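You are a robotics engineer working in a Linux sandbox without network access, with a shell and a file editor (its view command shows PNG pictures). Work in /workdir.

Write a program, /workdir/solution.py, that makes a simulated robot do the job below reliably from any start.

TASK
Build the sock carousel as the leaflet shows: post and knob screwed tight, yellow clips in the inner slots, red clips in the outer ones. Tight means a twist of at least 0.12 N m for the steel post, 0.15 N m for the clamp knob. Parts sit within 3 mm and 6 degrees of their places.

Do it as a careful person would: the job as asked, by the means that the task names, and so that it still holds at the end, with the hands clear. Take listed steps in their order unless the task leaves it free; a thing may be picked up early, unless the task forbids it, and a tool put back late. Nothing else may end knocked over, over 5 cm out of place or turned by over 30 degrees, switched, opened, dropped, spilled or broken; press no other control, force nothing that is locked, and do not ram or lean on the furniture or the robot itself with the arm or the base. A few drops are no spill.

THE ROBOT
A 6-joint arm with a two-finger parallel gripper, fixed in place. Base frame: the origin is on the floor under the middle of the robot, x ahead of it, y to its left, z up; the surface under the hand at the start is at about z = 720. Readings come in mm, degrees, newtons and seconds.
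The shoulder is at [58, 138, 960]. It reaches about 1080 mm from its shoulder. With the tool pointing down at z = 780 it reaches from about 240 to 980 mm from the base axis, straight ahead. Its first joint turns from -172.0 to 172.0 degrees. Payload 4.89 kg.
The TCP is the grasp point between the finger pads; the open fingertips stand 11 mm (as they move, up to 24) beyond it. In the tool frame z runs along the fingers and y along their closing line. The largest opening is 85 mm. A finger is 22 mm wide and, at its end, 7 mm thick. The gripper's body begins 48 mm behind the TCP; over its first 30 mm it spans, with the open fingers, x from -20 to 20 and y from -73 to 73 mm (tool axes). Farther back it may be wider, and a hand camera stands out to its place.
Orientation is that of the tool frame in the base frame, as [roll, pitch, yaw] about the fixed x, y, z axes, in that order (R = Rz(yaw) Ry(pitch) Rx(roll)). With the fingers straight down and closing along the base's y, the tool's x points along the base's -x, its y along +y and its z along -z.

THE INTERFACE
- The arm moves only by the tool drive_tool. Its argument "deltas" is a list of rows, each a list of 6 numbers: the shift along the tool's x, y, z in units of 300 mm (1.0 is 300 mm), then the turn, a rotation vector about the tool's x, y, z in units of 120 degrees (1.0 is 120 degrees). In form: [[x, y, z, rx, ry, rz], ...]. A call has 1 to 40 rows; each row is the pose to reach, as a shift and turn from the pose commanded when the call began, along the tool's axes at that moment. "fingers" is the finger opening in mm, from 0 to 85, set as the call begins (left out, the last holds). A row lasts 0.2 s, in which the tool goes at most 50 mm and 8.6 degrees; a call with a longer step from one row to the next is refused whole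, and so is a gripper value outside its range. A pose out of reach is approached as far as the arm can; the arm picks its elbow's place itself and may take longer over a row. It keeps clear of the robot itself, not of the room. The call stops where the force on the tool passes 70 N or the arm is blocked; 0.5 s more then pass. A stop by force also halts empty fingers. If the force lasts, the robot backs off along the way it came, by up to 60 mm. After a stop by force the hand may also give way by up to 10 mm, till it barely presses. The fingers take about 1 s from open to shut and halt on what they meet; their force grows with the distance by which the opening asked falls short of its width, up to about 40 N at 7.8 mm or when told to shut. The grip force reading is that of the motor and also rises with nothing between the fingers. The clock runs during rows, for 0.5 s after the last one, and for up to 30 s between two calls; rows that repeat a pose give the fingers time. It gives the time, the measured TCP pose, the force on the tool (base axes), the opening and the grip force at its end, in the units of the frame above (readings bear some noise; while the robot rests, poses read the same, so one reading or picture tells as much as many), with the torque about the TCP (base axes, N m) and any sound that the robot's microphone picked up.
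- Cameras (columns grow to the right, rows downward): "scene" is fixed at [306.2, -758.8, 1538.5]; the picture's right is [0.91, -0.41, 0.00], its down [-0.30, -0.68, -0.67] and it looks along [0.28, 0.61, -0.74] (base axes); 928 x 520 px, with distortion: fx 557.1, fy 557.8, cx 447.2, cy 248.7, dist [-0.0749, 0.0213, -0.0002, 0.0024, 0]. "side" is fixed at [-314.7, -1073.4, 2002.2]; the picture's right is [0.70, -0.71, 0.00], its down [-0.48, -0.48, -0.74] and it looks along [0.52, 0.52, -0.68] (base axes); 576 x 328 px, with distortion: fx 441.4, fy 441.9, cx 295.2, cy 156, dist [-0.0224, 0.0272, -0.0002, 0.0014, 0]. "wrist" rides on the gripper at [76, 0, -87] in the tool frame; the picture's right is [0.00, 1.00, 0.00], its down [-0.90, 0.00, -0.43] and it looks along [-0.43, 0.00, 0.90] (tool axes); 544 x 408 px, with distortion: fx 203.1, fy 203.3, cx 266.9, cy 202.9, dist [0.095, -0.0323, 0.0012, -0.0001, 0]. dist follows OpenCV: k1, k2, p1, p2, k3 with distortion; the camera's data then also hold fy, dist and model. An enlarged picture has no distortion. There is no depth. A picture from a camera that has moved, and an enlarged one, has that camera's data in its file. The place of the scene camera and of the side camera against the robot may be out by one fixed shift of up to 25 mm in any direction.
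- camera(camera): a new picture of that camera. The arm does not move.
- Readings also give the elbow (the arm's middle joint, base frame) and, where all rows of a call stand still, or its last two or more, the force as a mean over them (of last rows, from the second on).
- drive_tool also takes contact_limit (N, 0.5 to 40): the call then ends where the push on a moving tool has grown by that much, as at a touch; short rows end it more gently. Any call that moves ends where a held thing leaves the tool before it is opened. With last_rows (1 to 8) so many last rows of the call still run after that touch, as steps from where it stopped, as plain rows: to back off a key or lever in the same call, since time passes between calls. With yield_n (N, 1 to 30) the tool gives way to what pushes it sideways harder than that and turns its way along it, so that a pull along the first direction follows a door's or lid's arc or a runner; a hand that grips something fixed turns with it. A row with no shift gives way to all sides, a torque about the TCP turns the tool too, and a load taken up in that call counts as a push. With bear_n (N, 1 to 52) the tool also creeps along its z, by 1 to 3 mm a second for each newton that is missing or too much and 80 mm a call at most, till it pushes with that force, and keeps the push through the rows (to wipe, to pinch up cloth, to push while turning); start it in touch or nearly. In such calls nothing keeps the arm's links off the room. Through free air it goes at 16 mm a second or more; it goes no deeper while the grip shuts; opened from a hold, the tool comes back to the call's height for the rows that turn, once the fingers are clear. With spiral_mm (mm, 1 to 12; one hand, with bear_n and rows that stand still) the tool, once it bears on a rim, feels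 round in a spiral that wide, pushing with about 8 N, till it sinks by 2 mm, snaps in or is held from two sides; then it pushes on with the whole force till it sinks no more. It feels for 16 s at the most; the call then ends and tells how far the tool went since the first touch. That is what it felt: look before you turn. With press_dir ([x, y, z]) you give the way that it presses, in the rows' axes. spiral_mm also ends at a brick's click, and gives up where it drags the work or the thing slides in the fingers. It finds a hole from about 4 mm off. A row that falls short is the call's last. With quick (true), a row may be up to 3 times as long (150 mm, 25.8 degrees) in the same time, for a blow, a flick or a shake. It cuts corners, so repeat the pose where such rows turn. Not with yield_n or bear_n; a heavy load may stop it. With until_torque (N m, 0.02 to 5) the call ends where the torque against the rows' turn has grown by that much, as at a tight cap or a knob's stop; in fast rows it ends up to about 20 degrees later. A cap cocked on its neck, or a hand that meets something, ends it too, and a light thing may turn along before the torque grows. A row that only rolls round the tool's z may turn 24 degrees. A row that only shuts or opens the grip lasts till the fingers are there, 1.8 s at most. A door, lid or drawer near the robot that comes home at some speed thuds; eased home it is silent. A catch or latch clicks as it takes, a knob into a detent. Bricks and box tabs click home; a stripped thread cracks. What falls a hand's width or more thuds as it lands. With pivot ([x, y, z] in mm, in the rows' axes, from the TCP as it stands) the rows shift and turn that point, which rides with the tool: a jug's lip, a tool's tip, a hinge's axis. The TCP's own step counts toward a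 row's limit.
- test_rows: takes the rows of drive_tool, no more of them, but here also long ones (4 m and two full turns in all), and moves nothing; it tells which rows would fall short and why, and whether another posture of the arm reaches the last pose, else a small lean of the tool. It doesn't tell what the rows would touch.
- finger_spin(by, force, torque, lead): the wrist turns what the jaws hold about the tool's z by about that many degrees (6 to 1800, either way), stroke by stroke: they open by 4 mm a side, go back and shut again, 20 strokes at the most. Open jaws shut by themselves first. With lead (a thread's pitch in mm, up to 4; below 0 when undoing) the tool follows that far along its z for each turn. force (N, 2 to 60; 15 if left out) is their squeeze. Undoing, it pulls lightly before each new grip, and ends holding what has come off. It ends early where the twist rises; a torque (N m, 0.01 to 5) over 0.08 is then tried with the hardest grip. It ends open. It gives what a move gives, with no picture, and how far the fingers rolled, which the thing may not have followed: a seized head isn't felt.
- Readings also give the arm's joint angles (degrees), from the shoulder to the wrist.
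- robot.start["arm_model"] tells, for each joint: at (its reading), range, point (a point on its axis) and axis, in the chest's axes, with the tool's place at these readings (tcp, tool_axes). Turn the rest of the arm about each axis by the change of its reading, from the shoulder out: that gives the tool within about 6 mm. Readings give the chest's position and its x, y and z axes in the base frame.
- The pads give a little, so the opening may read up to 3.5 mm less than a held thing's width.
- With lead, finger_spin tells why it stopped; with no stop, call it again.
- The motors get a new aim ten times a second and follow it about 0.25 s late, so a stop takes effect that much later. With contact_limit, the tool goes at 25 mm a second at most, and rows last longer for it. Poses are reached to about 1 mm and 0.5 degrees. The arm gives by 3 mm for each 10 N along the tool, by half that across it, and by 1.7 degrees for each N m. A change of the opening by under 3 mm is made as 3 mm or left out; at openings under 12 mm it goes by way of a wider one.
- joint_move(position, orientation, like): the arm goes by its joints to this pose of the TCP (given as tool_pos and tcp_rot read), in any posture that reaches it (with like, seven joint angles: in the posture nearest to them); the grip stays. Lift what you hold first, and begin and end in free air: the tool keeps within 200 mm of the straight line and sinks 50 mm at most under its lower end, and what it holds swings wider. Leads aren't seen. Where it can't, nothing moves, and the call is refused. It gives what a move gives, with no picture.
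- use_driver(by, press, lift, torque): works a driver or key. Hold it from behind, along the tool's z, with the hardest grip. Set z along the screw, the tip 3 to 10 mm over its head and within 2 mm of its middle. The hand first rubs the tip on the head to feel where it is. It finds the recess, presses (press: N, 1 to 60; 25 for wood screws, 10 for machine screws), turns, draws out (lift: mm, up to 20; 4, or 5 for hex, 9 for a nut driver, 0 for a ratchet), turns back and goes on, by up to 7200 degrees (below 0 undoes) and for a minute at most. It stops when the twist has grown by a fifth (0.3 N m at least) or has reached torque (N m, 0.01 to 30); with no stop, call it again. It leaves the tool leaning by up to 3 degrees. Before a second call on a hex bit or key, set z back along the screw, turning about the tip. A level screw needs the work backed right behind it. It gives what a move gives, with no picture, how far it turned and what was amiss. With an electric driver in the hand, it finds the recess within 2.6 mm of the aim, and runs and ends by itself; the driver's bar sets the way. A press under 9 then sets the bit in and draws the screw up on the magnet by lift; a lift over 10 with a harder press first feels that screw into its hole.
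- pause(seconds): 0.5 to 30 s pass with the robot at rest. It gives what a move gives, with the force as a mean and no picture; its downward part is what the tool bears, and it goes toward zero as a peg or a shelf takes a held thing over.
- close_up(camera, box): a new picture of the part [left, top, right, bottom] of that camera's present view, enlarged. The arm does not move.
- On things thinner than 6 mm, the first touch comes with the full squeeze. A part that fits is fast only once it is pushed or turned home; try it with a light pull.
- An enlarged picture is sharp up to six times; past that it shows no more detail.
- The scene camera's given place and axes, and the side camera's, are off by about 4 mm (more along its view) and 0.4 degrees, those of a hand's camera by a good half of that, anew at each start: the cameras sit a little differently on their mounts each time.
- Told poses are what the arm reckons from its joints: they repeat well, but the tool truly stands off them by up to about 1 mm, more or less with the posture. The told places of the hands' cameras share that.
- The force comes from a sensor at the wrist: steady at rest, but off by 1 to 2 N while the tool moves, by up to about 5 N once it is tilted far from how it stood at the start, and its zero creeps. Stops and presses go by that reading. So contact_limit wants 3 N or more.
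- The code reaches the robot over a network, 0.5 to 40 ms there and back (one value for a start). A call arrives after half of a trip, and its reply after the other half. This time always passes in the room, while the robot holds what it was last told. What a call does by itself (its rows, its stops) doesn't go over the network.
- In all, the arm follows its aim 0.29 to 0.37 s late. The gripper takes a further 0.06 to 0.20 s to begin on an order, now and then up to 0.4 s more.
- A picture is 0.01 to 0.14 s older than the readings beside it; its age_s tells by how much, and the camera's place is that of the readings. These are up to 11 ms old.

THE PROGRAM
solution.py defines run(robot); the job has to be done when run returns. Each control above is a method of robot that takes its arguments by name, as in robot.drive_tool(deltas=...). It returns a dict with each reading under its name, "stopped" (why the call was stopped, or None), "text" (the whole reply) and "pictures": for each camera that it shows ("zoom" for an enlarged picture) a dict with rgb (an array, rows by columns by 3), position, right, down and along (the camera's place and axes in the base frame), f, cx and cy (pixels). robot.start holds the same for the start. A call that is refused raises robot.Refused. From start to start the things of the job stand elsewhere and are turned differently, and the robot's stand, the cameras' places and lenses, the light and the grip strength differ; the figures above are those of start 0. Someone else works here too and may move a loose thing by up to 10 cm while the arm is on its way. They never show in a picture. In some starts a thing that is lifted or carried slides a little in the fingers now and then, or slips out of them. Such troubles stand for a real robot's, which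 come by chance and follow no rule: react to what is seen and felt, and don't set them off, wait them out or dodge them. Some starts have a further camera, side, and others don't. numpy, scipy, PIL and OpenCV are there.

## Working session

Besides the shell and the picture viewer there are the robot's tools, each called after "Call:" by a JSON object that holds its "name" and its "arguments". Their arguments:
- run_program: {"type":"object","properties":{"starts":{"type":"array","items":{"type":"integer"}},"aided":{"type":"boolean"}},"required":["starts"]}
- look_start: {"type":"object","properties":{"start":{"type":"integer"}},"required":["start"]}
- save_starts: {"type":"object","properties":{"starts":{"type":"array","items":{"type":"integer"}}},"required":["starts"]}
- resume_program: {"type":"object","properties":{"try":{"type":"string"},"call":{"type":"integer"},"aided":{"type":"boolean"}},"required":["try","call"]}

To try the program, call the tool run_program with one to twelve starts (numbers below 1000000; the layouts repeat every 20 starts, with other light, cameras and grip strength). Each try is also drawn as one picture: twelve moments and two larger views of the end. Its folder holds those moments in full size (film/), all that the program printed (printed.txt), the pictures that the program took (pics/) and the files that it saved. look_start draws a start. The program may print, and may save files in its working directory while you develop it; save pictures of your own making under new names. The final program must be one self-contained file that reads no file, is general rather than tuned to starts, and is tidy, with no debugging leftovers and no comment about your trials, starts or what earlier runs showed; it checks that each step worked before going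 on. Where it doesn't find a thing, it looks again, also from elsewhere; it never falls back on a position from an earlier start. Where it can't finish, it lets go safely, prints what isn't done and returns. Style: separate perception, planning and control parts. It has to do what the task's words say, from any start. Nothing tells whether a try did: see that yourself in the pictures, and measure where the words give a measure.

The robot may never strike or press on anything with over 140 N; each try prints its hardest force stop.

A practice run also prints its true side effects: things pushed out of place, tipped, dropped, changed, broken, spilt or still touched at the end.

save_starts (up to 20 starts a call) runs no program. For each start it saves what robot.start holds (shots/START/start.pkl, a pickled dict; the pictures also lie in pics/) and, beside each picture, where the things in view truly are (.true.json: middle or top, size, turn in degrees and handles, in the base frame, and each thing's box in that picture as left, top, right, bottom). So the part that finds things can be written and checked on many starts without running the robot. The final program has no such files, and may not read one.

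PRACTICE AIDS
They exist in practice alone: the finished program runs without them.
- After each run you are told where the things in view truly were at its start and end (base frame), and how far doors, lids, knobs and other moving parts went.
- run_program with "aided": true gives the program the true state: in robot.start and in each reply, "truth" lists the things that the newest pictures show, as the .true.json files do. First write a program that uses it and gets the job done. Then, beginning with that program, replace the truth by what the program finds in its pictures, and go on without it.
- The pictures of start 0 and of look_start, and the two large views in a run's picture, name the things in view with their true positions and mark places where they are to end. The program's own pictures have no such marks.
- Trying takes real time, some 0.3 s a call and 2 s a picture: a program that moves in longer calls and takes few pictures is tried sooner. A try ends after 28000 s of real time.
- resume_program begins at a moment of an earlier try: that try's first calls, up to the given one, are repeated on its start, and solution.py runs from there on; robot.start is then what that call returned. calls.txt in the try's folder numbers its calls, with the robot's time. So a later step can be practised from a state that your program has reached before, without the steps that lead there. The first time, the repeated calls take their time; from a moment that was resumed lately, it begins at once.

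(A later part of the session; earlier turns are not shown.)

```bash
cd /workdir && cat src/e_control.py src/f_scout.py
```

```text
# ======================================================================================
# Control
# ======================================================================================
class Trouble(Exception):
    """Something did not go as planned, and the table has to be looked over again."""


class Hand:
    """Moves the tool, works the fingers and takes pictures."""
    ROW_SHIFT, ROW_TURN, ROW_ROLL, MOST_ROWS = 46.0, 8.2, 23.0, 40

    def __init__(self, robot, lens):
        self.robot, self.lens = robot, lens
        self.read(robot.start)
        self.camera = robot.start["pictures"]["wrist"]

    def read(self, reply):
        self.tool = Pose(reply["tool_pos"], Rotation.from_euler("xyz", reply["tcp_rot"], degrees=True).as_matrix())
        self.gap, self.force, self.torque = reply["finger_gap"], np.array(reply["ft_force"]), np.array(reply["torque"])
        self.stopped = reply["stopped"]

    def send(self, rows, **options):
        """Rows of shifts in mm and turns in degrees; tells whether they all ran."""
        deltas = (np.array(rows, float) / (300, 300, 300, 120, 120, 120)).tolist()
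        try:
            self.read(self.robot.drive_tool(deltas=deltas, **options))
        except self.robot.Refused as refusal:
            raise Trouble(f"a move was refused ({refusal})") from None
        return not self.stopped

    def follow(self, poses, **options):
        """One row for each pose, in as many calls as it takes."""
        while poses:
            steps, poses = [self.tool.inv() @ pose for pose in poses[:self.MOST_ROWS]], poses[self.MOST_ROWS:]
            if not self.send([np.concatenate([step.p, rotation_vector(step.R)]) for step in steps], **options):
                return False
        return True

    def along(self, legs, pace=1.0, **options):
        """Follows closely spaced poses in rows as long as is allowed, and eases into the last."""
        poses, last = [], self.tool
        for leg in legs:
            for pose, following in zip(leg, leg[1:] + [None]):
                if following is None or max(np.divide(last.apart(following), (self.ROW_SHIFT, self.ROW_TURN))) > pace:
                    poses.append(pose)
                    last = pose
        if not poses:
            return True
        return self.follow(poses[:-1] + [([self.tool] + poses)[-2].towards(last, 0.75), last, last], **options)

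    def line(self, goal, step, start=None):
        start = start or self.tool
        count = int(max(np.divide(start.apart(goal), (step, 6.0)))) + 1
        return [start.towards(goal, share) for share in np.linspace(0, 1, count + 1)[1:]]

    def move(self, *goals, step=30.0, **options):
        """Straight to each goal in turn; tells whether nothing stopped it."""
        poses = []
        for goal in goals:
            poses += self.line(goal, step, poses[-1] if poses else None)
        return self.follow(poses + poses[-1:], **options)

    def set_fingers(self, opening):
        self.send([np.zeros(6)], fingers=float(np.clip(opening, 0, 85)))
        return self.gap

    def roll(self, angle, advance=0.0, step=ROW_ROLL, **options):
        """Turns about the tool's z while going along it; tells whether nothing stopped it."""
        count = int(np.ceil(abs(angle) / step))
        return self.send(np.outer(np.arange(1, count + 1) / count, (0, 0, advance, 0, 0, angle)), **options)

    def feel_in(self, direction, width, force):
        """Presses along a direction and feels round for a hole."""
        self.send(np.zeros((2, 6)), bear_n=force, spiral_mm=width, press_dir=(self.tool.R.T @ direction).tolist())

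    def wide_view(self):
        height, width = self.camera["rgb"].shape[:2]
        return self.view_box(self.camera["cx"], 0.285 * height, 0.285 * width)

    def view(self, points, margin=12.0):
        """An enlarged picture that takes in the points and a margin round them."""
        height, width = self.camera["rgb"].shape[:2]
        seen = (self.tool @ HAND_CAMERA).inv()(points)
        depth = np.maximum(seen[:, 2:], 30)
        rays = np.clip(seen[:, :2] / depth, -1.5, 1.5)
        square = np.minimum((rays ** 2).sum(1, keepdims=True), 2)
        bulge = 1 + self.camera["dist"][0] * square + self.camera["dist"][1] * square ** 2
        pixels = rays * bulge * self.camera["f"] + (self.camera["cx"], self.camera["cy"])
        spare = margin * self.camera["f"] / depth
        low = np.clip((pixels - spare).min(0), 0, (width, height))
        high = np.clip((pixels + spare).max(0), 0, (width, height))
        return self.view_box(*(low + high) / 2, max((high - low) * (1, width / height)) / 2)

    def view_box(self, column, row, half_width):
        size = np.array(self.camera["rgb"].shape[1::-1])
        half = np.clip(half_width / size[0], 1 / 10, 1 / 2.2) * size
        middle = np.clip((column, row), half, size - half)
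        corners = np.concatenate([middle - half, middle + half]).astype(int).tolist()
        return View(self.robot.close_up(camera="wrist", box=corners)["pictures"]["zoom"], self.lens, self.tool, self.gap)


class Mover:
    """Takes the hand, and what it holds, round the things on the table."""

    def __init__(self, hand, world):
        self.hand, self.world = hand, world
        self.held = self.grip = self.in_hand = None

    @property
    def held_pose(self):
        return self.hand.tool @ self.in_hand

    @property
    def load(self):
        return self.in_hand(self.held.shape.cloud[::3]) if self.held else None

    def travel(self, goal, opening=None):
        options = {} if opening is None or self.held else {"fingers": float(opening)}
        legs = self.world.obstacles().way(self.hand.tool, goal, max([self.hand.gap, *options.values()]), self.load)
        if legs is None:
            raise Trouble("there is no clear way")
        self.hand.along(legs, **options)
        self.check_hold()
        if max(self.hand.tool.apart(goal)) > 6:
            raise Trouble(f"the hand did not get there ({self.hand.stopped})")

    def holds(self):
        """Whether something is in the fingers, by their opening."""
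        if self.held and self.hand.stopped:
            self.hand.set_fingers(0)
        if self.held and self.hand.gap < max(self.grip.width - 5, 0.55 * self.grip.width):
            self.held = None
        return self.held is not None

    def check_hold(self):
        thing = self.held
        if thing and not self.holds():
            raise Trouble(f"the {thing.shape.name} has left the fingers")

    def take(self, thing, grip, tool):
        """Goes in from the hovering pose and shuts the fingers on a thing."""
        self.hand.move(tool, step=10, contact_limit=6)
        if self.hand.tool.apart(tool)[0] > 3 or abs(self.hand.set_fingers(0) - grip.width) > 3:
            self.hand.set_fingers(grip.width + 12)
            self.back_off()
            self.world.shunned.append((thing.shape, grip))
            raise Trouble(f"the fingers did not get hold of the {thing.shape.name}")
        self.held, self.grip, self.in_hand = thing, grip, grip.tool.inv()

    def let_go(self):
        self.held = None
        self.hand.set_fingers(self.grip.width + 12)
        self.back_off()

    def back_off(self, distance=HOVER):
        self.hand.move(self.hand.tool @ Pose(-distance * Z))

    def withdraw(self):
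        """Lowers what is still held onto what lies under it, lets go, and raises the hand."""
        if self.held:
            self.hand.move(self.hand.tool.shifted((self.world.level - self.hand.tool.p[2]) * Z), step=5, contact_limit=4)
            self.let_go()
        self.hand.move(self.world.obstacles().above(self.hand.tool, self.world.level + 340))

    def view_held(self):
        return self.hand.view(self.held_pose(self.held.shape.corners))

    def view(self, points=None, margin=12.0):
        """A picture of the points, or a wide one, with the thing in hand left out."""
        view = self.hand.wide_view() if points is None else self.hand.view(points, margin)
        if self.held:
            view.screen_off(self.held.shape, self.held_pose)
        return view


# ======================================================================================
# Looking: where the hand camera goes, and what is made of its pictures
# ======================================================================================
class Scout:
    """Keeps the world's picture of the table up to date."""
    ROUND = [(28, 570, 0), (-8, 570, 0), (-44, 570, 0), (-42, 830, -20), (-10, 830, -20), (22, 830, -20)]
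    OTHER_ROUND = [(42, 700, -8), (10, 690, -8), (-26, 690, -8), (-58, 700, -8), (-26, 480, 0), (10, 480, 0)]

    def __init__(self, mover):
        self.mover, self.hand, self.world = mover, mover.hand, mover.world
        self.lens = self.hand.lens

    def tour(self, stops):
        """Wide pictures from above: each stop is a bearing, a radius and a lean."""
        views = []
        for turn, radius, lean in stops:
            tool = Pose(radius * heading(turn) + (self.world.level + 370) * Z, pointing_down(turn) @ rotation(lean * Y))
            if self.world.obstacles().clearance(tool, 85, self.mover.load) > ROOM:
                self.mover.travel(tool, 85)
                views.append(self.mover.view())
        return views

    def first_survey(self):
        views = self.tour(self.ROUND)
        self.lens.balance(views)
        self.take_stock(views, usual=True)
        self.calibrate()
        self.world.things = [thing for thing in self.world.things if thing.shape not in PARTS]
        self.survey(views)
        if not self.world.all(FOOT):
            raise Trouble("the foot is not in view")

    def survey(self, views=None):
        """Looks the whole table over, and once more from elsewhere if something is missing."""
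        views = views or self.tour(self.ROUND)
        if not self.take_stock(views, usual=True) and not self.take_stock(views):
            self.take_stock(views + self.tour(self.OTHER_ROUND))

    def take_stock(self, views, usual=False):
        """Finds everything anew, in its usual attitude or in any; tells whether nothing is missing."""
        world, plan = self.world, Plan(views, self.world.level, (760, -100), 760)
        world.table = plan.table() if world.table is None else world.table
        if world.table is None:
            raise Trouble("the table is not in view")
        allowed = plan.within(world.table, 8) & (np.linalg.norm(plan.grid - world.reach.base[:2], axis=2) < 1170)
        leaflet = plan.leaflet(world.table)
        leaflets = world.all(LEAFLET) if leaflet is None else [Thing(LEAFLET, leaflet)]
        for thing in leaflets:
            allowed &= ~plan.covered([Thing(LEAFLET_SHADE, thing.pose)])
        complete = self.find_carousel(plan, allowed)
        found = world.carousel() + leaflets
        for shape, count in FIXTURES.items():
            seen = detect(plan, shape, shape.rests, allowed, count, found, least=0.15)
            found += [Thing(shape, thing.pose) for thing in (seen if len(seen) == count else world.all(shape) or seen)]
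        found += [thing for thing in world.loose() if self.is_still_there(thing, views)]
        held = [self.mover.held] if self.mover.held else []
        for shape, count in PARTS.items():
            count -= sum(thing.shape is shape for thing in found + held)
            rests = shape.rests[:1 + (shape is ARM)] if usual else shape.rests
            seen = ([] if count < 1 else detect_post(plan, allowed, found, world.doubted, not usual) if shape is POST
                    else detect(plan, shape, rests, allowed, count, found, 0.55, world.doubted))
            found += [Thing(shape, thing.pose) for thing in seen]
            complete &= len(seen) >= count
        world.things = found
        return complete

    def is_still_there(self, thing, views):
        """Measures a loose thing again; what no view shows is taken to be where it was."""
        fit = fit_loose(thing, views_of(views, thing.look, thing.pose))
        if fit.support > 0.55:
            thing.pose = fit.pose
        return fit.support > 0.55 or fit.seen < 30

    def find_carousel(self, plan, allowed):
        """Finds the foot, moves what is built on it along, and leaves that out of the plan."""
        world = self.world
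        seen = detect(plan, FOOT, FOOT.rests, allowed, 1, least=0.3)
        if seen and not world.all(FOOT):
            world.things.append(Thing(FOOT, upright(seen[0].pose.p)))
            world.things[-1].fitted = True
        elif seen:
            self.follow_foot(seen[0], 3.0)
            self.find_turn(plan.views)
        for view, thing in itertools.product(plan.views, world.carousel()[1:]):
            view.screen_off(thing.shape, thing.pose)
        plan.maps.clear()
        return bool(seen)

    def follow_foot(self, fit, tolerance):
        """Shifts the carousel to where the foot is seen, if that is farther off than the tolerance."""
        shift = (fit.pose.p - self.world.all(FOOT)[0].pose.p) * (1, 1, 0)
        if np.linalg.norm(shift) > tolerance:
            self.world.move_carousel(Pose(shift))

    def find_turn(self, views):
        """Finds how the hub and what it carries are turned on the post; tells whether that went well."""
        hubs, arms = self.world.all(HUB, fitted=True), self.world.all(ARM, fitted=True)
        if not hubs:
            return True
        hub = hubs[0].pose
        shape = Shape("arms", "white", [(hub.inv() @ arm.pose)(solid) for arm in arms for solid in ARM.solids[:6]]
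                      ) if arms else HUB
        best = None
        for turn in sorted(np.arange(-180, 180, 9) if 0 < len(arms) < 5 else np.arange(-36, 36, 9), key=abs):
            guess = hub.turned(turn * Z)
            fit = Fit(shape, guess, views_of(views, shape, guess), (2, 2, 1, 0.5, 0.5, 8), upright(hub.p), reach=12)
            best = fit if best is None or fit.support > best.support else best
            if best.support > 0.75:
                break
        if best.support > 0.4:
            turn = Pose().turned(wrap(best.pose.yaw - hub.yaw) * Z, about=hub.p)
            self.world.move_carousel(turn)
        return best.support > 0.4

    def find_carousel_again(self):
        """Measures the carousel from above, after it has been moved or turned."""
        foot = self.world.all(FOOT)[0]
        self.look_at(foot.pose(100 * Z), 330)
        self.sight_foot(self.mover.view(foot.pose(FOOT.corners), 20), 0.0)
        if self.world.all(HUB, fitted=True) and not self.find_turn([self.mover.view()]):
            raise Trouble("the arms are not seen")

    def look_at(self, point, distance, yaws=None):
        tool = self.world.viewpoint(point, distance, self.hand.tool, self.hand.gap, yaws, load=self.mover.load)
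        if tool is None:
            raise Trouble("there is no place to look from")
        self.mover.travel(tool)

    def calibrate(self):
        """Learns how the camera sits on the hand, from views of the hub from several sides."""
        for hub in self.world.all(HUB):
            outward, views = bearing(hub.middle), []
            for yaw, lean in ((0, -22), (0, 20), (85, 0), (-95, 0)):
                tool = self.world.viewpoint(hub.middle, 175, self.hand.tool, 85, [outward + yaw], (lean, lean - 15))
                if tool is not None:
                    self.mover.travel(tool)
                    views.append(self.hand.view(hub.pose(HUB.corners), 20))
            if len(views) > 2:
                guess = hub.pose.shifted((self.world.level - hub.cloud[:, 2].min()) * Z)
                fit = Fit(HUB, guess, views, (8, 8, 2.5, 0.2, 0.2, 8), reach=6, calibrate=True)
                if min(edges.matched.mean() if len(edges.offset) else 0 for edges in fit.found) > 0.6:
                    self.lens.correction = self.lens.correction @ fit.mount
                    self.world.level += (fit.middle - guess(HUB.centre))[2]
                    return

    def view_loose(self, thing):
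        view = self.mover.view(thing.marks, 10 + 0.2 * thing.look.radius)
        view.blockers = self.world.blockers(thing, view.told.p)
        return view

    def sight(self, thing, must_see=True):
        """Measures a loose thing from where the hand is, and from the side too if its attitude is in doubt."""
        here, views = self.hand.tool, [self.view_loose(thing)]
        fit = fit_loose(thing, views)
        if (fit.support < 0.8 or thing.shape is ARM) and (aside := self.world.side_step(here, self.hand.gap)):
            self.hand.move(aside)
            fit = fit_anyhow(fit, [self.view_loose(thing)] + views, self.world.level)
            self.hand.move(here)
        if fit.support > 0.55 and fit.seen > 40:
            thing.pose = fit.pose
        elif must_see or fit.seen > 100:
            self.world.things.remove(thing)
            self.world.doubted.append(thing)
            raise Trouble(f"the {thing.shape.name} is not where it was")

    def sight_all(self, things):
        """Takes a close look at those of some loose things that are not under the carousel."""
        for thing in things:
            if not self.world.obstacles(thing).overhang(thing.cloud):
                self.look_at(thing.marks.mean(0), 220)
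                self.sight(thing, must_see=False)

    def sight_in_hand(self, view=None, floor=-np.inf):
        """Measures how the thing in hand lies between the fingers, but for what is below the floor."""
        mover, view = self.mover, view or self.mover.view_held()
        fit = fit_held(mover.held.shape, mover.held_pose, view, floor)
        is_seen = fit.support > 0.5 and fit.seen > 20
        if is_seen:
            mover.in_hand = view.tool.inv() @ fit.pose
        view.screen_off(mover.held.shape, mover.held_pose)
        return is_seen

    def sight_joint(self, bearer, marks):
        """Measures the part in hand and the one it goes onto in one picture."""
        held = self.mover.held.shape
        view = self.hand.view(np.vstack([self.mover.held_pose(held.corners), marks]), 8)
        if not self.sight_in_hand(view):
            raise Trouble(f"the {held.name} is not seen in the fingers")
        slack = {HUB: (1, 1, 0.5, 1, 1, 5), ARM: (1.5, 1.5, 0.7, 0.5, 0.5, 2)}.get(bearer.shape, (3, 3, 0.5, 0.2, 0.2, 0))
        fit = self.sight_fitted(view, bearer, slack, 0.65 if bearer.shape is HUB else 0.35)
        if fit is None or bearer.shape is HUB and abs(wrap(fit.pose.yaw - bearer.pose.yaw)) > 20:
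            raise Trouble(f"the {bearer.shape.name} is not where it was")
        self.world.settle(bearer, fit.pose)

    def screen_carousel(self, view, thing):
        """Leaves out of a view whatever of the carousel stands higher than a thing."""
        for other in self.world.carousel():
            if other.top > thing.top + 5:
                view.screen_off(other.shape, other.pose, thing.top)

    def sight_foot(self, view, tolerance=1.5):
        foot = self.world.all(FOOT)[0]
        self.screen_carousel(view, foot)
        fit = Fit(FOOT, foot.pose, [view], (6, 6, 0.7, 0.2, 0.2, 0), reach=8)
        if fit.support < 0.35 or fit.seen < 40:
            raise Trouble("the foot is not where it was")
        self.follow_foot(fit, tolerance)

    def sight_handle(self):
        """Measures the part by which the carousel is carried."""
        handle = self.world.handle()
        view = self.mover.view(handle.marks, 16)
        fit = self.sight_fitted(view, handle, (4, 4, 0.7, 0.2, 0.2, 5 * bool(handle.shape.period)), 0.5)
        if fit is None:
            raise Trouble(f"the {handle.shape.name} is not where it was")
        self.world.move_carousel(Pose((fit.middle - handle.pose(fit.shape.centre)) * (1, 1, 0)))
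        handle.pose = handle.pose.turned(wrap(fit.pose.yaw - handle.pose.yaw) * Z)

    def sight_fitted(self, view, thing, slack, least=0.35):
        """Measures a part of the carousel."""
        shape, floor = thing.shape, -np.inf
        if shape is POST:
            covered = self.world.all(HUB, fitted=True)
            shape, floor = POST_TOP, covered[0].pose.p[2] + 34 if covered else floor
        elif shape is ARM or shape in CLIP_SLOTS:
            floor = thing.pose.p[2] - (11 if shape is ARM else 0.5)
        self.screen_carousel(view, thing)
        fit = Fit(shape, thing.pose, [view], slack, upright(thing.pose.p, thing.pose.yaw), 4, floor)
        if fit.support < least + 0.2:
            turns = np.arange(-2, 3) * shape.period / 5 if shape in (HUB, KNOB) else [0]
            fit = best_fit([fit] + [Fit(shape, thing.pose.turned(turn * Z), [view], np.multiply(slack, 2), fit.anchor,
                                        10, floor) for turn in turns])
        return fit if fit.support > least and fit.seen > 12 else None

    def sits(self, thing, view):
        """The fit of a part that is seen in its place on the carousel, or None; an arm may droop from its peg."""
        view.screen, is_arm = None, thing.shape is ARM
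        fit = self.sight_fitted(view, thing, (2, 2, 2, 2, 2 + 2 * is_arm, 3 * bool(thing.shape.period)))
        point = thing.look.centre * (not is_arm)
        return fit if fit is not None and np.linalg.norm(fit.pose(point) - thing.pose(point)) < 5.5 else None

    def confirm(self, thing):
        """Looks at a part on the carousel, from elsewhere too if need be; gives its fit or None."""
        for turn in (None, 70, -140):
            if turn is not None:
                yaws = bearing(-self.hand.tool.R[:, 0]) + turn + np.array([0, 40, -40, 180, 140, -140])
                self.look_at(thing.marks.mean(0), 170, yaws)
            if (fit := self.sits(thing, self.hand.view(thing.marks))) is not None:
                return fit
        return None

    def inspect(self):
        """Looks the finished carousel over from above; gives the clips that are not in their places."""
        doubtful = [thing for thing in self.world.carousel() if thing.shape in CLIP_SLOTS]
        middle = self.world.all(FOOT)[0].pose(COVER_SEAT * Z)
        for turn in (0, 110):
            if doubtful:
                self.look_at(middle, 310, bearing(-self.hand.tool.R[:, 0]) + turn * np.array([1, -1, 0.6, -0.6, 0]))
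                view = self.hand.view(middle + np.insert(circle(CAROUSEL_RADIUS, 8), 2, 0, axis=1), 0)
                doubtful = [thing for thing in doubtful if self.sits(thing, view) is None]
        return [thing for thing in doubtful if self.confirm(thing) is None]
```

```bash
cd /workdir && cat src/g_job.py; cat dev/harness.py; cat dev/lib.py; cat dev/lg.sh
```

```text
# ======================================================================================
# The job
# ======================================================================================
Joint = collections.namedtuple("Joint", "bearer rise thread play aside push")
Joint.__doc__ = """How a part goes in: on what, how deep, how much of that is thread, how far short it may come to
rest, how far to one side it waits while its place is looked at, and the force that ends the push."""
JOINTS = {POST: Joint(FOOT, 12, 5, 8, 35, 5), HUB: Joint(POST, 64, 0, 3, 38, 8), ARM: Joint(HUB, 26, 0, 3.5, 20, 4),
          COVER: Joint(POST, 22, 0, 3.5, 36, 6), KNOB: Joint(COVER, 12, 7.5, 10, 25, 5),
          YELLOW_CLIP: Joint(ARM, 64, 0, 3, 14, 5), RED_CLIP: Joint(ARM, 64, 0, 3, 14, 5)}
TIGHT = {POST: 0.32, KNOB: 0.29}        # N m
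STROKE = 162.0                          # the last joint turns from minus to plus this angle


class Job:
    """The steps of the leaflet, each checked before the next."""
    MOST_IN_A_ROW, MOST_TROUBLES = 7, 30

    def __init__(self, robot):
        self.hand, self.world = Hand(robot, Lens()), World(Reach(robot.start))
        self.mover = Mover(self.hand, self.world)
        self.scout = Scout(self.mover)
        self.tight, self.inspected = set(), False

    def steps_left(self):
        """What is still to be done, as names and calls."""
        steps = [] if self.world.all(FOOT) else [("find the parts", self.scout.first_survey)]
        for shape, count in PARTS.items():
            missing = count - len(self.world.all(shape, fitted=True))
            steps += missing * [(f"fit the {shape.name}", functools.partial(self.fit_part, shape))]
            if shape in (POST, KNOB) and shape not in self.tight:
                steps.append((f"screw the {shape.name} tight", functools.partial(self.screw, shape)))
        return steps + ([] if self.inspected else [("check the carousel", self.inspect)])

    def work(self):
        """Takes the steps in turn; after a trouble it looks the table over and tries again."""
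        in_a_row = troubles = 0
        while self.steps_left() and in_a_row < self.MOST_IN_A_ROW and troubles < self.MOST_TROUBLES:
            try:
                if in_a_row and self.world.all(FOOT):
                    self.recover(in_a_row)
                self.steps_left()[0][1]()
                in_a_row = 0
            except Trouble as trouble:
                in_a_row, troubles = in_a_row + 1, troubles + 1
                print(f"Trying again, since {trouble}.")

    def recover(self, in_a_row):
        """Finds everything anew; a part that is not on the table may be in its place after all."""
        if self.mover.holds() and in_a_row > 1:
            self.put_down()
        self.scout.survey()
        shape = next((shape for shape in PARTS if len(self.world.all(shape, fitted=True)) < PARTS[shape]), None)
        if shape and not self.mover.held and (in_a_row > 2 or len(self.world.all(shape)) < PARTS[shape]):
            places = {tuple(goal.p.round()): goal for goal in self.goals(shape)}
            for goal in places.values():
                self.accept(shape, goal)

    def inspect(self):
        amiss = self.scout.inspect()
        for thing in amiss:
            self.world.things.remove(thing)
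        if amiss:
            raise Trouble(f"a {amiss[0].shape.name} is no longer in its place")
        self.inspected = True

    def finish(self):
        """Leaves the hand empty and clear of everything, and tells how the job stands."""
        with contextlib.suppress(Trouble):
            if self.mover.holds():
                self.put_down()
        with contextlib.suppress(Trouble):
            self.mover.withdraw()
        left = collections.Counter(name for name, _ in self.steps_left())
        print("Not done: " + ", ".join(f"{name} ({count})" for name, count in left.items()) if left
              else "The carousel is built.")

    # ---------------------------------------------------------------- fitting one part
    def goals(self, shape):
        """The poses in which a part can go onto the carousel as it stands."""
        world = self.world
        if shape is ARM:
            goals = [world.all(HUB, fitted=True)[0].pose @ pocket for pocket in POCKETS]
        elif shape in CLIP_SLOTS:
            goals = [arm.pose @ upright(CLIP_SLOTS[shape] * X, turn)
                     for arm in world.all(ARM, fitted=True) for turn in (0, 180)]
        else:
            bearer = (world.all(POST, fitted=True) or world.all(FOOT))[0]
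            axis = bearer.pose(bearer.shape.corners[:, 2].max() * Z) * (1, 1, 0)
            height = world.level + {POST: POST_SEAT, HUB: HUB_SEAT, COVER: COVER_SEAT, KNOB: KNOB_SEAT}[shape]
            ahead = world.reach.roll(Pose(axis + height * Z, pointing_down(0)))
            goals = [upright(axis + height * Z, ahead + yaw) for yaw in range(0, 360, shape.period or 15)]
        taken = [thing.pose.p for thing in world.all(shape, fitted=True)]
        return [goal for goal in goals if all(np.linalg.norm(goal.p - p) > 11 for p in taken)]

    def fit_part(self, shape):
        world = self.world
        if shape is POST and not self.mover.held:
            self.make_room([])
            for thing in world.all(COVER) + world.all(KNOB):
                if world.is_overshadowed(thing) and self.pick_up(thing):
                    self.put_down(world.spare_pose(thing, self.mover.in_hand, self.mover.grip.width))
        for _ in range(5):
            route = None if self.mover.held else self.fetch(shape)
            if route and not route.final:
                self.put_down(route.goal)
            elif self.seat(shape):
                return
            else:
                self.put_down()
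        raise Trouble(f"the {shape.name} can't be gripped the right way")

    def fetch(self, shape):
        """Picks up a loose part by a grip that suits its next stop; looks closer or makes room if there is none."""
        foot = self.world.all(FOOT)[0]
        loose = sorted(self.world.all(shape, fitted=False), key=lambda thing: np.linalg.norm(thing.middle - foot.middle))
        for remedy in (None, self.scout.sight_all, self.make_room):
            if remedy:
                remedy(loose)
            for thing in loose:
                if route := self.pick_up(thing):
                    return route
        raise Trouble(f"no {shape.name} can be picked up")

    def pick_up(self, thing):
        """Gives the route for which the thing is now held, or None if there is none."""
        world, mover = self.world, self.mover
        for _ in range(4):
            route, planned = world.route(thing, self.goals(thing.shape), JOINTS[thing.shape].rise), thing.pose
            if route is None:
                break
            mover.travel(planned @ route.grip.tool @ Pose(-HOVER * Z), route.opening)
            self.scout.sight(thing)
            tool = thing.pose @ route.grip.tool
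            if (max(tool.apart(planned @ route.grip.tool)) < 7
                    and world.obstacles(thing).clearance(tool, route.opening) > 0):
                mover.take(thing, route.grip, tool)
                world.things.remove(thing)
                self.hand.move(self.hand.tool.shifted(LIFT * Z), step=20)
                mover.check_hold()
                self.scout.sight_in_hand()
                return route
        return None

    def put_down(self, planned=None):
        """Sets the thing in hand down as planned or, failing that, as its grip allows."""
        hand, mover, world, thing = self.hand, self.mover, self.world, self.mover.held
        pose = planned and world.fitting([planned], mover.in_hand, mover.grip.width, 0)
        if pose is None:
            world.shunned.append((thing.shape, mover.grip))
            pose = world.spare_pose(thing, mover.in_hand, mover.grip.width)
        if pose is None:
            raise Trouble(f"there is no place to set the {thing.shape.name} down")
        mover.travel(pose.shifted(40 * Z) @ mover.in_hand.inv())
        self.scout.sight_in_hand()
        hand.move(pose.shifted(12 * Z) @ mover.in_hand.inv())
        hand.move(pose.shifted(-2.5 * Z) @ mover.in_hand.inv(), step=2, contact_limit=3)
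        mover.check_hold()
        thing.pose = mover.held_pose
        mover.let_go()
        world.things.append(thing)

    def seat(self, shape):
        """Puts the part in hand into its place, lets go and checks it; False if its grip does not allow that."""
        for attempt in range(4):
            goal = self.line_up(shape)
            if goal is None:
                return False
            if self.insert(shape, goal, feel=attempt > 0 or shape.is_round):
                self.mover.let_go()
                if not self.accept(shape, goal):
                    raise Trouble(f"the {shape.name} is not seen in its place")
                return True
        raise Trouble(f"the {shape.name} does not go in")

    def line_up(self, shape):
        """Holds the part beside its place and measures both in one picture; gives its goal as it is seen."""
        world, mover, joint, goal = self.world, self.mover, JOINTS[shape], None
        for _ in range(3):
            believed = mover.in_hand
            goal = world.fitting(self.goals(shape), believed, mover.grip.width, joint.rise)
            if goal is None:
                break
            bearer = min(world.all(joint.bearer, fitted=True), key=lambda thing: np.linalg.norm(thing.middle - goal.p))
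            mouth = goal((joint.rise + shape.corners[:, 2].min()) * Z)
            marks = bearer.cloud[np.linalg.norm(bearer.cloud - mouth, axis=1) < 35]
            marks = bearer.marks if shape is POST else marks
            above = goal @ Pose((joint.rise + 24) * Z) @ believed.inv()
            mover.travel(world.waiting_pose(above, joint.aside, marks, shape, believed, self.hand.gap))
            self.scout.sight_joint(bearer, marks)
            goal = min(self.goals(shape), key=lambda other: sum(other.apart(goal)))
            if max(believed.apart(mover.in_hand)) < 5:
                break
        return goal

    def insert(self, shape, goal, feel):
        """Pushes the part in, or draws it back if it does not go; tells whether the hand is done with it."""
        hand, mover, joint, axis = self.hand, self.mover, JOINTS[shape], goal.R[:, 2]

        def tool_at(height):
            return goal @ Pose(height * Z) @ mover.in_hand.inv()

        def short():
            return (mover.held_pose.p - goal.p) @ axis

        hand.move(tool_at(joint.rise + 14), tool_at(joint.rise + 9), step=15)
        if mover.holds():
            hand.move(tool_at(joint.rise + 6), tool_at(-2), step=5, contact_limit=joint.push)
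        if mover.holds() and joint.play < short() < joint.rise - 5:
            hand.move(hand.tool.shifted(-(short() + 3) * axis), step=3, contact_limit=10, yield_n=2)
        elif mover.holds() and joint.play < short() < joint.rise + 5 and feel:
            hand.feel_in(-axis, 3, 9)
        if not mover.holds():
            return True
        is_in = short() < joint.play
        if is_in and shape is ARM and self.scout.sight_in_hand(floor=goal.p[2] - 9):
            is_in = short() < joint.play + 1.5 and np.linalg.norm((mover.held_pose.p - goal.p)[:2]) < 3
        if not is_in:
            hand.move(hand.tool.shifted((joint.rise + 24 - short()) * axis), step=15)
        return is_in or not mover.holds()

    def accept(self, shape, goal):
        """Takes a part as fitted if it is seen at its goal; tells whether it is."""
        thing = Thing(shape, goal.shifted(JOINTS[shape].thread * Z))
        self.world.things.append(thing)
        try:
            fit = self.scout.confirm(thing)
        finally:
            self.world.things.remove(thing)
        if fit is not None:
            thing.fitted, thing.pose = True, upright(goal.p, fit.pose.yaw) if shape is ARM else thing.pose
            self.world.things.append(thing)
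            if shape is HUB:
                self.scout.find_turn([self.hand.view(thing.marks)])
        return fit is not None

    # ---------------------------------------------------------------- screwing
    def screw(self, shape):
        """Runs the post or the knob down its thread, stroke by stroke, and tightens it."""
        hand, mover, reach = self.hand, self.mover, self.world.reach
        thing = self.world.all(shape, fitted=True)[0]
        width, height = (22, POST_LENGTH + PALM + 2) if shape is POST else (33, 3.5 + finger_tip(33))
        seat, opening = self.world.level + (POST_SEAT if shape is POST else KNOB_SEAT), width + 9
        tool = reach.rolled(Pose(thing.pose.p + height * Z, pointing_down(0)), -STROKE)
        mover.travel(tool.shifted(45 * Z), opening)
        hand.move(tool, step=5, contact_limit=4)
        for _ in range(14):
            if abs(hand.set_fingers(0) - width) > 3:
                break
            before, left = reach.roll(hand.tool), max(thing.pose.p[2] - seat, 0)
            sink = min(THREAD_LEAD * (STROKE - before) / 360, left)
            met = not hand.roll(STROKE - before, sink, 23 if left > 3.5 else 12, until_torque=0.13)
            sink *= (reach.roll(hand.tool) - before) / (STROKE - before)
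            if met and left - sink > 3.5:
                hand.roll(-STROKE - reach.roll(hand.tool), -sink)
                continue
            thing.pose = thing.pose.shifted(-sink * Z)
            hand.set_fingers(opening)
            if met and self.tighten(TIGHT[shape], opening):
                self.tight.add(shape)
                break
            hand.roll(-STROKE - reach.roll(hand.tool))
        hand.set_fingers(opening)
        mover.back_off()
        if shape not in self.tight:
            raise Trouble(f"the {shape.name} does not come tight")
        thing.pose.p[2] = seat
        if shape is KNOB:
            self.scout.find_carousel_again()

    def tighten(self, torque, opening):
        """A slow last turn from a fresh grip; tells whether the twist rose as it should and the thread holds."""
        hand = self.hand
        if self.world.reach.roll(hand.tool) > 90:
            hand.roll(-108)
        rest = hand.torque[2]
        hand.set_fingers(0)
        met = not hand.roll(70, step=2, until_torque=torque)
        is_tight = abs(hand.torque[2] - rest) > (0.09 if met else 0.22)
        hand.set_fingers(opening)
        return is_tight

    # ---------------------------------------------------------------- moving the carousel
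    def make_room(self, wanted):
        """Carries the carousel to where it is out of the wanted things' way, if there is a better place."""
        for _ in range(3):
            site, over = self.world.better_site(wanted) or (None, 0)
            route = None if site is None else self.world.carrying_route(site)
            if route is None:
                break
            self.carry(route, site, over)

    def carry(self, route, site, over):
        world, mover, hand, handle = self.world, self.mover, self.hand, self.world.handle()
        mover.travel(handle.pose @ route.grip.tool @ Pose(-HOVER * Z), route.opening)
        self.scout.sight_handle()
        laden = hand.force[2] - 8
        mover.take(handle, route.grip, handle.pose @ route.grip.tool)
        start, up, shift = hand.tool, (over + 14) * Z, (site - world.all(FOOT)[0].pose.p) * (1, 1, 0)
        if hand.move(start.shifted(up), step=4) and hand.force[2] < laden:
            hand.move(start.shifted(up + shift), step=10)
        if hand.force[2] < laden:
            hand.move(hand.tool.shifted((start.p - hand.tool.p) * Z - 10 * Z), step=3, contact_limit=12)
        world.move_carousel(Pose((hand.tool.p - start.p) * (1, 1, 0)))
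        mover.let_go()
        self.scout.find_carousel_again()


def run(robot):
    job = Job(robot)
    try:
        job.work()
    finally:
        job.finish()


# ---- dev harness (not in the final build)
import pickle, time, os, sys, builtins
np.set_printoptions(precision=2, suppress=True, linewidth=220)
SHAPES = {k: v for k, v in list(globals().items()) if isinstance(v, Shape)}
class Counting:
    def __init__(s, robot, n=0): s._r = robot; s.start = robot.start; s.Refused = robot.Refused; s.n = n; s.t = robot.start.get('time_s', 0); s.last = robot.start
    def __getattr__(s, k):
        f = getattr(s._r, k)
        def call(**kw):
            s.n += 1; r = f(**kw)
            if 'time_s' in r: s.t = r['time_s']; s.last = r
            if r.get('stopped'): print('   stop:', r['stopped'][:22] if 'as was asked' in r['stopped'] or 'amount asked' in r['stopped'] else r['stopped'][:200])
            for line in r.get('text', '').split('\n'):
                if any(w in line.lower() for w in ('sound', 'heard', 'thud', 'click', 'crack', 'microph')): print('SOUND', line[:120])
            return r
        return call
ROB = None
def print(*a, **k):
    with open('log.txt', 'a') as f: builtins.print('[%d %.0fs]' % (ROB.n, ROB.t), *a, **k, file=f)
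    if str(a[0])[:4] in ('Tryi', 'Not ', 'The ', 'SOUN', 'CHAO'): builtins.print('[%d]' % ROB.n, *a, flush=True)
def fp(p): return '%s yaw %.1f tilt %.1f' % (p.p.round(1), p.yaw, p.tilt)
_fit = Fit.__init__; FITS = []; COUNT = [0]
def _fit_init(self, shape, guess, *a, **k):
    _fit(self, shape, guess, *a, **k); self.guess = guess; COUNT[0] += 1
Fit.__init__ = _fit_init
def overlay(name, fits):
    v = fits[-1].views[-1]; im = np.clip(v.smooth, 0, 255).astype(np.uint8)[:, :, ::-1].copy()
    for f in fits:
        if f.views[-1] is v:
            e = f.found[-1]
            for p, m in zip(e.pixels, e.matched): cv2.circle(im, tuple(np.round(p * 16).astype(int)), 14, (255, 0, 0) if m else (255, 0, 255), -1, shift=4)
    cv2.imwrite('o%04d_%s.jpg' % (ROB.n, name), im)
def note(x, name, before, tries):
    d = before.inv() @ x.pose; c = x.shape.centre
    print('  ', name, x.shape.name, 'sup %.2f n%d' % (x.support, x.seen), 'shift', (x.pose(c) - before(c)).round(1), 'turn', (before.R @ rotation_vector(d.R)).round(1), 'tries', tries)
    FITS[:] = [y for y in FITS if y.views[-1] is x.views[-1]] + [x]
    overlay(name, FITS) if len(FITS) == 1 else overlay(FITS[0].label, FITS)
    x.label = name
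QUIET = [0]
_held = fit_held
def fit_held(shape, guess, view, floor):
    COUNT[0] = 0; x = _held(shape, guess, view, floor); note(x, 'held', guess, COUNT[0]); return x
_loose = fit_loose
_anyhow = fit_anyhow
def fit_anyhow(first, views, level):
    COUNT[0] = 0; x = _anyhow(first, views, level); FITS.clear(); note(x, 'anyhow', first.pose, COUNT[0]); overlay('anyside', [Fit(x.shape, x.pose, views[:1], (.1,) * 6, reach=1, floor=x.floor)]); return x
def fit_loose(thing, views):
    COUNT[0] = 0; x = _loose(thing, views)
    if not QUIET[0]: note(x, 'loose', thing.pose, COUNT[0])
    elif x.support < 0.6: print('   again', thing.shape.name, fp(thing.pose), 'sup %.2f n%d' % (x.support, x.seen))
    return x
_fitted = Scout.sight_fitted
def sight_fitted(self, view, thing, slack, least=0.35):
    COUNT[0] = 0; x = _fitted(self, view, thing, slack, least); note(x or _fitted(self, view, thing, slack, -1) or Fit(thing.look, thing.pose, [view], slack), 'fitted' if x else 'UNSEEN', thing.pose, COUNT[0]); return x
Scout.sight_fitted = sight_fitted
_turn = Scout.find_turn
def find_turn(self, views):
    h = self.world.all(HUB, fitted=True); y = h[0].pose.yaw if h else 0; r = _turn(self, views)
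    if h: print('   find_turn', r, round(wrap(h[0].pose.yaw - y), 1))
    return r
Scout.find_turn = find_turn
_wait = World.waiting_pose
def wait(self, tool, aside, *a):
    r = _wait(self, tool, aside, *a); d = r.p - tool.p
    if abs(np.linalg.norm(d) - aside) > 1: print('   WAIT shifted', d, 'lean %.0f' % (180 - r.tilt))
    return r
World.waiting_pose = wait
_roll = Hand.roll
def roll(self, angle, *a, **k):
    R = self.tool.R; r = _roll(self, angle, *a, **k)
    if 'until_torque' in k: print('   roll asked %.0f' % angle, 'off by %.1f' % wrap(rotation_vector(R.T @ self.tool.R)[2] - angle), 'ran' if r else 'MET after %.1f' % (rotation_vector(R.T @ self.tool.R)[2] % 360), 'T', self.torque, 'F', self.force)
    return r
Hand.roll = roll
_carry = Job.carry
def carry(self, route, site, over):
    print('   CARRY', self.world.all(FOOT)[0].pose.p, '->', site, 'over', round(over), self.world.handle().shape.name); _carry(self, route, site, over); print('   carried to', self.world.all(FOOT)[0].pose.p)
Job.carry = carry
_route = World.route
def route(self, thing, goals, rise):
    t = time.process_time(); r = _route(self, thing, goals, rise)
    if r is None: print('   route', thing.shape.name, fp(thing.pose), None, '%.1fs' % (time.process_time() - t))
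    else:
        a, b = thing.pose @ r.grip.tool, r.goal @ r.grip.tool
        print('   route', thing.shape.name, fp(thing.pose), 'cost %.1f' % r.cost, 'at', r.grip.tool.p.round(), 'lean %.0f/%.0f j6 %.0f/%.0f' % (180 - a.tilt, 180 - b.tilt, self.reach.roll(a), self.reach.roll(b)), 'open', r.opening, '' if r.final else 'VIA ' + fp(r.goal), '%.1fs' % (time.process_time() - t))
    return r
World.route = route
_move = Hand.move
def move(self, *goals, **k):
    r = _move(self, *goals, **k)
    if 'contact_limit' in k or os.environ.get('ALLMOVES'): print('   move err', self.tool.p - goals[-1].p, 'F', self.force, 'gap', self.gap)
    return r
Hand.move = move
_feel = Hand.feel_in
def feel(self, *a):
    p = self.tool.p; _feel(self, *a); print('   SPIRAL', self.tool.p - p, self.force, ROB.last['text'][:200].replace('\n', ' '))
Hand.feel_in = feel
_stock = Scout.take_stock
def stock(self, *a, **k):
    t = time.process_time(); old = list(self.world.things); QUIET[0] = 1; r = _stock(self, *a, **k); QUIET[0] = 0
    print('   stock', r, dict(collections.Counter(t.shape.name for t in self.world.loose())), '%.1fs' % (time.process_time() - t), 'level %.1f' % self.world.level)
    if any(t.shape in PARTS for t in old):
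        for x in self.world.loose():
            if x not in old: print('     new', x.shape.name, fp(x.pose))
    return r
Scout.take_stock = stock
class Pk(pickle.Pickler):
    def persistent_id(s, o):
        if isinstance(o, Shape): return next(k for k, v in SHAPES.items() if v is o)
        if o is ROB: return 'ROB'
        if isinstance(o, type) and o.__name__ in globals() and globals()[o.__name__] is o: return 'cls:' + o.__name__
class OldGrip:
    def __new__(c, *a): return Grip(a[0], *a[-2:])
class Un(pickle.Unpickler):
    def persistent_load(s, k): return ROB if k == 'ROB' else OldGrip if k == 'cls:Grip' else globals()[k[4:]] if k.startswith('cls:') else SHAPES[k]
JOB = [None]; _box = Hand.view_box
def view_box(self, *a):
    v = _box(self, *a); j = JOB[0]; nm = lambda s: next(k for k, x in SHAPES.items() if x is s); m = j.mover
    with open('snap.pkl', 'ab') as f: pickle.dump((ROB.n, self.tool.p, self.tool.R, self.gap, m.held and (nm(m.held.shape), m.in_hand.p, m.in_hand.R), [(nm(t.shape), t.pose.p, t.pose.R, t.fitted) for t in j.world.things]), f)
    return v
Hand.view_box = view_box
_next = Job.steps_left; SAVED = set(); LAST = [None]
def steps_left(self):
    JOB[0] = self
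    if ROB.n not in SAVED:
        SAVED.add(ROB.n); self.hand.camera = {k: (v if k != 'rgb' else np.zeros(v.shape[:2] + (0,))) for k, v in self.hand.camera.items()}
        with open('ck%04d.pkl' % ROB.n, 'wb') as f: Pk(f).dump(self)
    r = _next(self)
    if r and (len(r) != LAST[0]): LAST[0] = len(r); print('STEP', r[0][0])
    if r and STOP and STOP in r[0][0]: return []
    return r
Job.steps_left = steps_left
_travel = Mover.travel; CHAOS = {}; RNG = [None]
def travel(self, goal, opening=None):
    # dev only: drop the thing in hand on purpose, to practise the recovery
    if self.held and CHAOS.get(self.held.shape.name, [0, 0])[0] > 0:
        if RNG[0] is None: RNG[0] = np.random.default_rng(int(abs(self.hand.tool.p[0]) * 1000))
        c = CHAOS[self.held.shape.name]
        if RNG[0].random() < c[1]:
            c[0] -= 1
            legs = self.world.obstacles().way(self.hand.tool, goal, self.hand.gap, self.load); poses = sum(legs, [])
            k = int(RNG[0].random() * len(poses)) + 1; left = k; part = []
            for leg in legs:
                if left > 0: part.append(leg[:left]); left -= len(leg)
            self.hand.along(part); print('CHAOS drop', self.held.shape.name, 'share %.2f' % (k / len(poses)), 'at', self.held_pose.p.round())
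            self.hand.set_fingers(self.grip.width + 6); self.hand.set_fingers(0); self.check_hold()
    return _travel(self, goal, opening)
Mover.travel = travel
_run = run
def run(robot):
    global ROB
    if RESUME:
        ROB = Counting(robot, int(RESUME[-8:-4])); job = Un(open(RESUME, 'rb')).load()
        JOB[0] = job
        if EXPERIMENT: EXPERIMENT(job)
        else: job.work(); job.finish()
    else:
        ROB = Counting(robot); _run(ROB)
import glob,sys,json,time,pickle
sys.path.insert(0,'/workdir/dev')
exec(''.join(open(f).read() for f in sorted(glob.glob('/workdir/src/*.py'))))
from cam import load
from mont import mont
np.set_printoptions(precision=2,suppress=True,linewidth=200)
def viewf(f,lens,gap=85):
    d=load(f); v=View(d,lens,Pose(),gap)
    # tool pose is not in the picture's data: put the hand far away unless known
    v.tool=Pose(v.told.p+[0,0,500],pointing_down(0)); return v
def draw(view,edges_list,scale=2,crop=True):
    im=cv2.resize(np.clip(view.smooth,0,255).astype(np.uint8)[:,:,::-1],None,fx=scale,fy=scale,interpolation=cv2.INTER_CUBIC)
    P=[]
    for e in edges_list:
        for p,m in zip(e.pixels,e.matched):
            cv2.circle(im,tuple(np.round(((p+.5)*scale-.5)*16).astype(int)),int(10*scale),(255,0,0) if m else (255,0,255),-1,shift=4)
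        P+=list(e.pixels)
    if crop and len(P):
        P=np.array(P);lo=np.maximum(P.min(0)*scale-25,0).astype(int);hi=(P.max(0)*scale+25).astype(int); im=im[lo[1]:hi[1],lo[0]:hi[0]]
    return im
def picfile(run,call):
    d=glob.glob(f'/workdir/runs/{run}*')[0]
    calls=[int(l.split()[0]) for l in open(d+'/calls.txt') if 'close_up' in l]
    fs=sorted(glob.glob(d+'/pics/*zoom.png'),key=lambda f:int(f.split('/')[-1].split('_')[0]))
    return dict(zip(calls[::-1],fs[::-1]))[call]
def viewc(run,call,lens,gap=85):
    v=viewf(picfile(run,call),lens,gap); v.tool=v.told@HAND_CAMERA.inv(); return v
SHAPES={k:v for k,v in list(globals().items()) if isinstance(v,Shape)}
class OldGrip:
    def __new__(c,*a): return Grip(a[0],*a[-2:])
class Un(pickle.Unpickler):
    def persistent_load(s,k): return None if k=='ROB' else OldGrip if k=='cls:Grip' else globals()[k[4:]] if k.startswith('cls:') else SHAPES[k]
def ck(run,call=None):
    fs=sorted(glob.glob(glob.glob(f'/workdir/runs/{run}*')[0]+'/ck*.pkl'))
    fs=[f for f in fs if call is None or int(f[-8:-4])<=call]
    return Un(open(fs[-1],'rb')).load()
def snap(run,call):
    """the job as it stood at a picture, and that picture"""
    d=glob.glob(f'/workdir/runs/{run}*')[0]; job=ck(run,call); f=open(d+'/snap.pkl','rb')
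    while True:
        n,p,R,gap,held,things=pickle.load(f)
        if n==call: break
    job.hand.tool,job.hand.gap=Pose(p,R),gap; job.world.things=[]
    for k,a,b,fitted in things: t=Thing(SHAPES[k],Pose(a,b)); t.fitted=fitted; job.world.things.append(t)
    job.mover.held=held and Thing(SHAPES[held[0]],Pose()); job.mover.in_hand=held and Pose(*held[1:])
    v=viewf(picfile(run,call),job.hand.lens,gap); v.tool=job.hand.tool
    return job,v
#!/bin/bash
# lg.sh run lo hi
awk -F'[][ ]' -v lo=$2 -v hi=$3 '$2>=lo && $2<=hi' /workdir/runs/$1*/log.txt | grep -v "stop: stopped in row" | sed -E 's/ +/ /g; s/^\[([0-9]+) [0-9]+s\]/\1/; s/\[ /[/g; s/ \]/]/g; s/ tries 1$//' | cut -c1-${4:-140}
```

```bash
cd /workdir && dev/lg.sh 020_start61 440 700 | head -70; cat runs/020_start61*/printed.txt | tail -30
```

```text
444 find_turn True 4.7
444 carried to [614.61 59.46 719.93]
444 route red clip [755.6 -107.1 789.2] yaw 126.9 tilt 0.0 cost 1.0 at [0. 0. 26.] lean 0/0 j6 33/4 open 32 0.1s
446 loose red clip sup 0.00 n106 shift [0. 0. 0.] turn [-0. 0. 45.] tries 5
448 anyhow red clip sup 0.00 n218 shift [0. 0. 0.] turn [0. 0. 0.] tries 10
449 Trying again, since the red clip is not where it was.
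461 find_turn True 0.1
461 stock False {} 4.9s level 719.2
461 find_turn False 0.0
461 stock False {} 5.8s level 719.2
473 find_turn True -0.2
473 stock True {'red clip': 1} 7.0s level 719.2
473 new red clip [729.3 -81.1 727.8] yaw 67.8 tilt 86.5
473 route red clip [729.3 -81.1 727.8] yaw 67.8 tilt 86.5 None 0.1s
475 loose red clip sup 0.83 n232 shift [0.4 0.4 -1.1] turn [0.1 -0.9 0.3] tries 5
475 route red clip [729.7 -80.5 727.] yaw 68.1 tilt 85.7 None 0.1s
475 CARRY [614.61 59.46 719.93] -> [660. 390. 719.24] over 30 knob
477 fitted knob sup 0.87 n179 shift [-0.6 -0.1 0.7] turn [0. 0. 4.2]
478 move err [-0.1 -0.24 0.48] F [-1. 0.3 -0.1] gap 47.1
482 move err [0.3 -0.2 14.9] F [0.4 1. -18.5] gap 31.5
487 find_turn True 4.3
487 carried to [661.52 390.73 719.93]
487 route red clip [729.7 -80.5 727.] yaw 68.1 tilt 85.7 None 0.0s
487 Trying again, since no red clip can be picked up.
499 find_turn True 0.0
499 stock True {'red clip': 1} 4.4s level 719.2
499 route red clip [730.2 -81.4 726.9] yaw 68.1 tilt 85.7 None 0.0s
501 loose red clip sup 0.84 n196 shift [-0.8 1. -0.1] turn [-0.3 -0.4 -0.1] tries 5
501 route red clip [729.4 -80.5 727.1] yaw 68.0 tilt 85.2 None 0.0s
501 route red clip [729.4 -80.5 727.1] yaw 68.0 tilt 85.2 None 0.0s
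501 Trying again, since no red clip can be picked up.
513 find_turn True -0.0
513 stock True {'red clip': 1} 4.4s level 719.2
514 UNSEEN red clip sup 0.00 n63 shift [0. 0. 0.] turn [0. 0. 0.] tries 3
516 UNSEEN red clip sup 0.00 n118 shift [0. 0. 0.] turn [0. 0. 0.] tries 3
518 UNSEEN red clip sup 0.00 n108 shift [0. 0. 0.] turn [0. 0. 0.] tries 3
518 route red clip [730. -81.5 727.] yaw 67.9 tilt 85.2 None 0.0s
520 loose red clip sup 0.71 n176 shift [-0.5 0.5 -0.3] turn [-0.1 -0. 0.1] tries 5
522 anyhow red clip sup 0.78 n368 shift [-0.2 0.1 0.7] turn [-1.1 0.1 0.1] tries 10
523 route red clip [729.3 -80.7 727.5] yaw 68.1 tilt 84.8 None 0.0s
523 route red clip [729.3 -80.7 727.5] yaw 68.1 tilt 84.8 None 0.0s
523 Trying again, since no red clip can be picked up.
535 find_turn True 0.0
535 stock True {'red clip': 1} 4.5s level 719.2
536 UNSEEN red clip sup 0.00 n64 shift [0. 0. 0.] turn [0. 0. 0.] tries 3
538 UNSEEN red clip sup 0.00 n119 shift [0. 0. 0.] turn [0. 0. 0.] tries 3
540 UNSEEN red clip sup 0.00 n108 shift [0. 0. 0.] turn [0. 0. 0.] tries 3
540 route red clip [730.1 -81.3 727.4] yaw 68.0 tilt 84.9 None 0.0s
542 loose red clip sup 0.71 n176 shift [-0.8 0.7 -0.2] turn [0.3 -0.2 -0.] tries 5
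544 anyhow red clip sup 0.79 n367 shift [-0. 0. 0.] turn [0.1 0.4 0.] tries 10
545 route red clip [729.3 -80.6 727.1] yaw 68.0 tilt 85.2 None 0.0s
545 route red clip [729.3 -80.6 727.1] yaw 68.0 tilt 85.2 None 0.0s
545 Trying again, since no red clip can be picked up.
557 find_turn True 0.0
557 stock True {'red clip': 1} 4.5s level 719.2
558 UNSEEN red clip sup 0.00 n64 shift [0. 0. 0.] turn [0. 0. 0.] tries 3
560 UNSEEN red clip sup 0.00 n118 shift [0. 0. 0.] turn [0. 0. 0.] tries 3
562 UNSEEN red clip sup 0.00 n108 shift [0. 0. 0.] turn [0. 0. 0.] tries 3
562 route red clip [730.3 -81.3 727.] yaw 67.5 tilt 85.2 None 0.0s
564 loose red clip sup 0.73 n176 shift [-0.9 0.7 -0.1] turn [0.1 -0.2 0.4] tries 5
566 anyhow red clip sup 0.79 n368 shift [-0.2 0.1 0.6] turn [-0.5 0. 0.1] tries 10
567 route red clip [729.4 -80.3 727.6] yaw 68.1 tilt 84.8 None 0.1s
567 route red clip [729.4 -80.3 727.6] yaw 68.1 tilt 84.8 None 0.0s
567 Trying again, since no red clip can be picked up.
579 find_turn True -0.0
579 stock True {'red clip': 1} 4.7s level 719.2
580 UNSEEN red clip sup 0.00 n64 shift [0. 0. 0.] turn [0. 0. 0.] tries 3
582 UNSEEN red clip sup 0.00 n118 shift [0. 0. 0.] turn [0. 0. 0.] tries 3
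584 UNSEEN red clip sup 0.00 n108 shift [0. 0. 0.] turn [0. 0. 0.] tries 3
584 route red clip [729.9 -80.8 727.5] yaw 68.1 tilt 84.9 None 0.0s
[406] SOUND heard: thud
[407] Trying again, since the red clip has left the fingers.
[449] Trying again, since the red clip is not where it was.
[487] Trying again, since no red clip can be picked up.
[501] Trying again, since no red clip can be picked up.
[523] Trying again, since no red clip can be picked up.
[545] Trying again, since no red clip can be picked up.
[567] Trying again, since no red clip can be picked up.
[589] Trying again, since no red clip can be picked up.
[590] Not done: fit the red clip (1), check the carousel (1)
```

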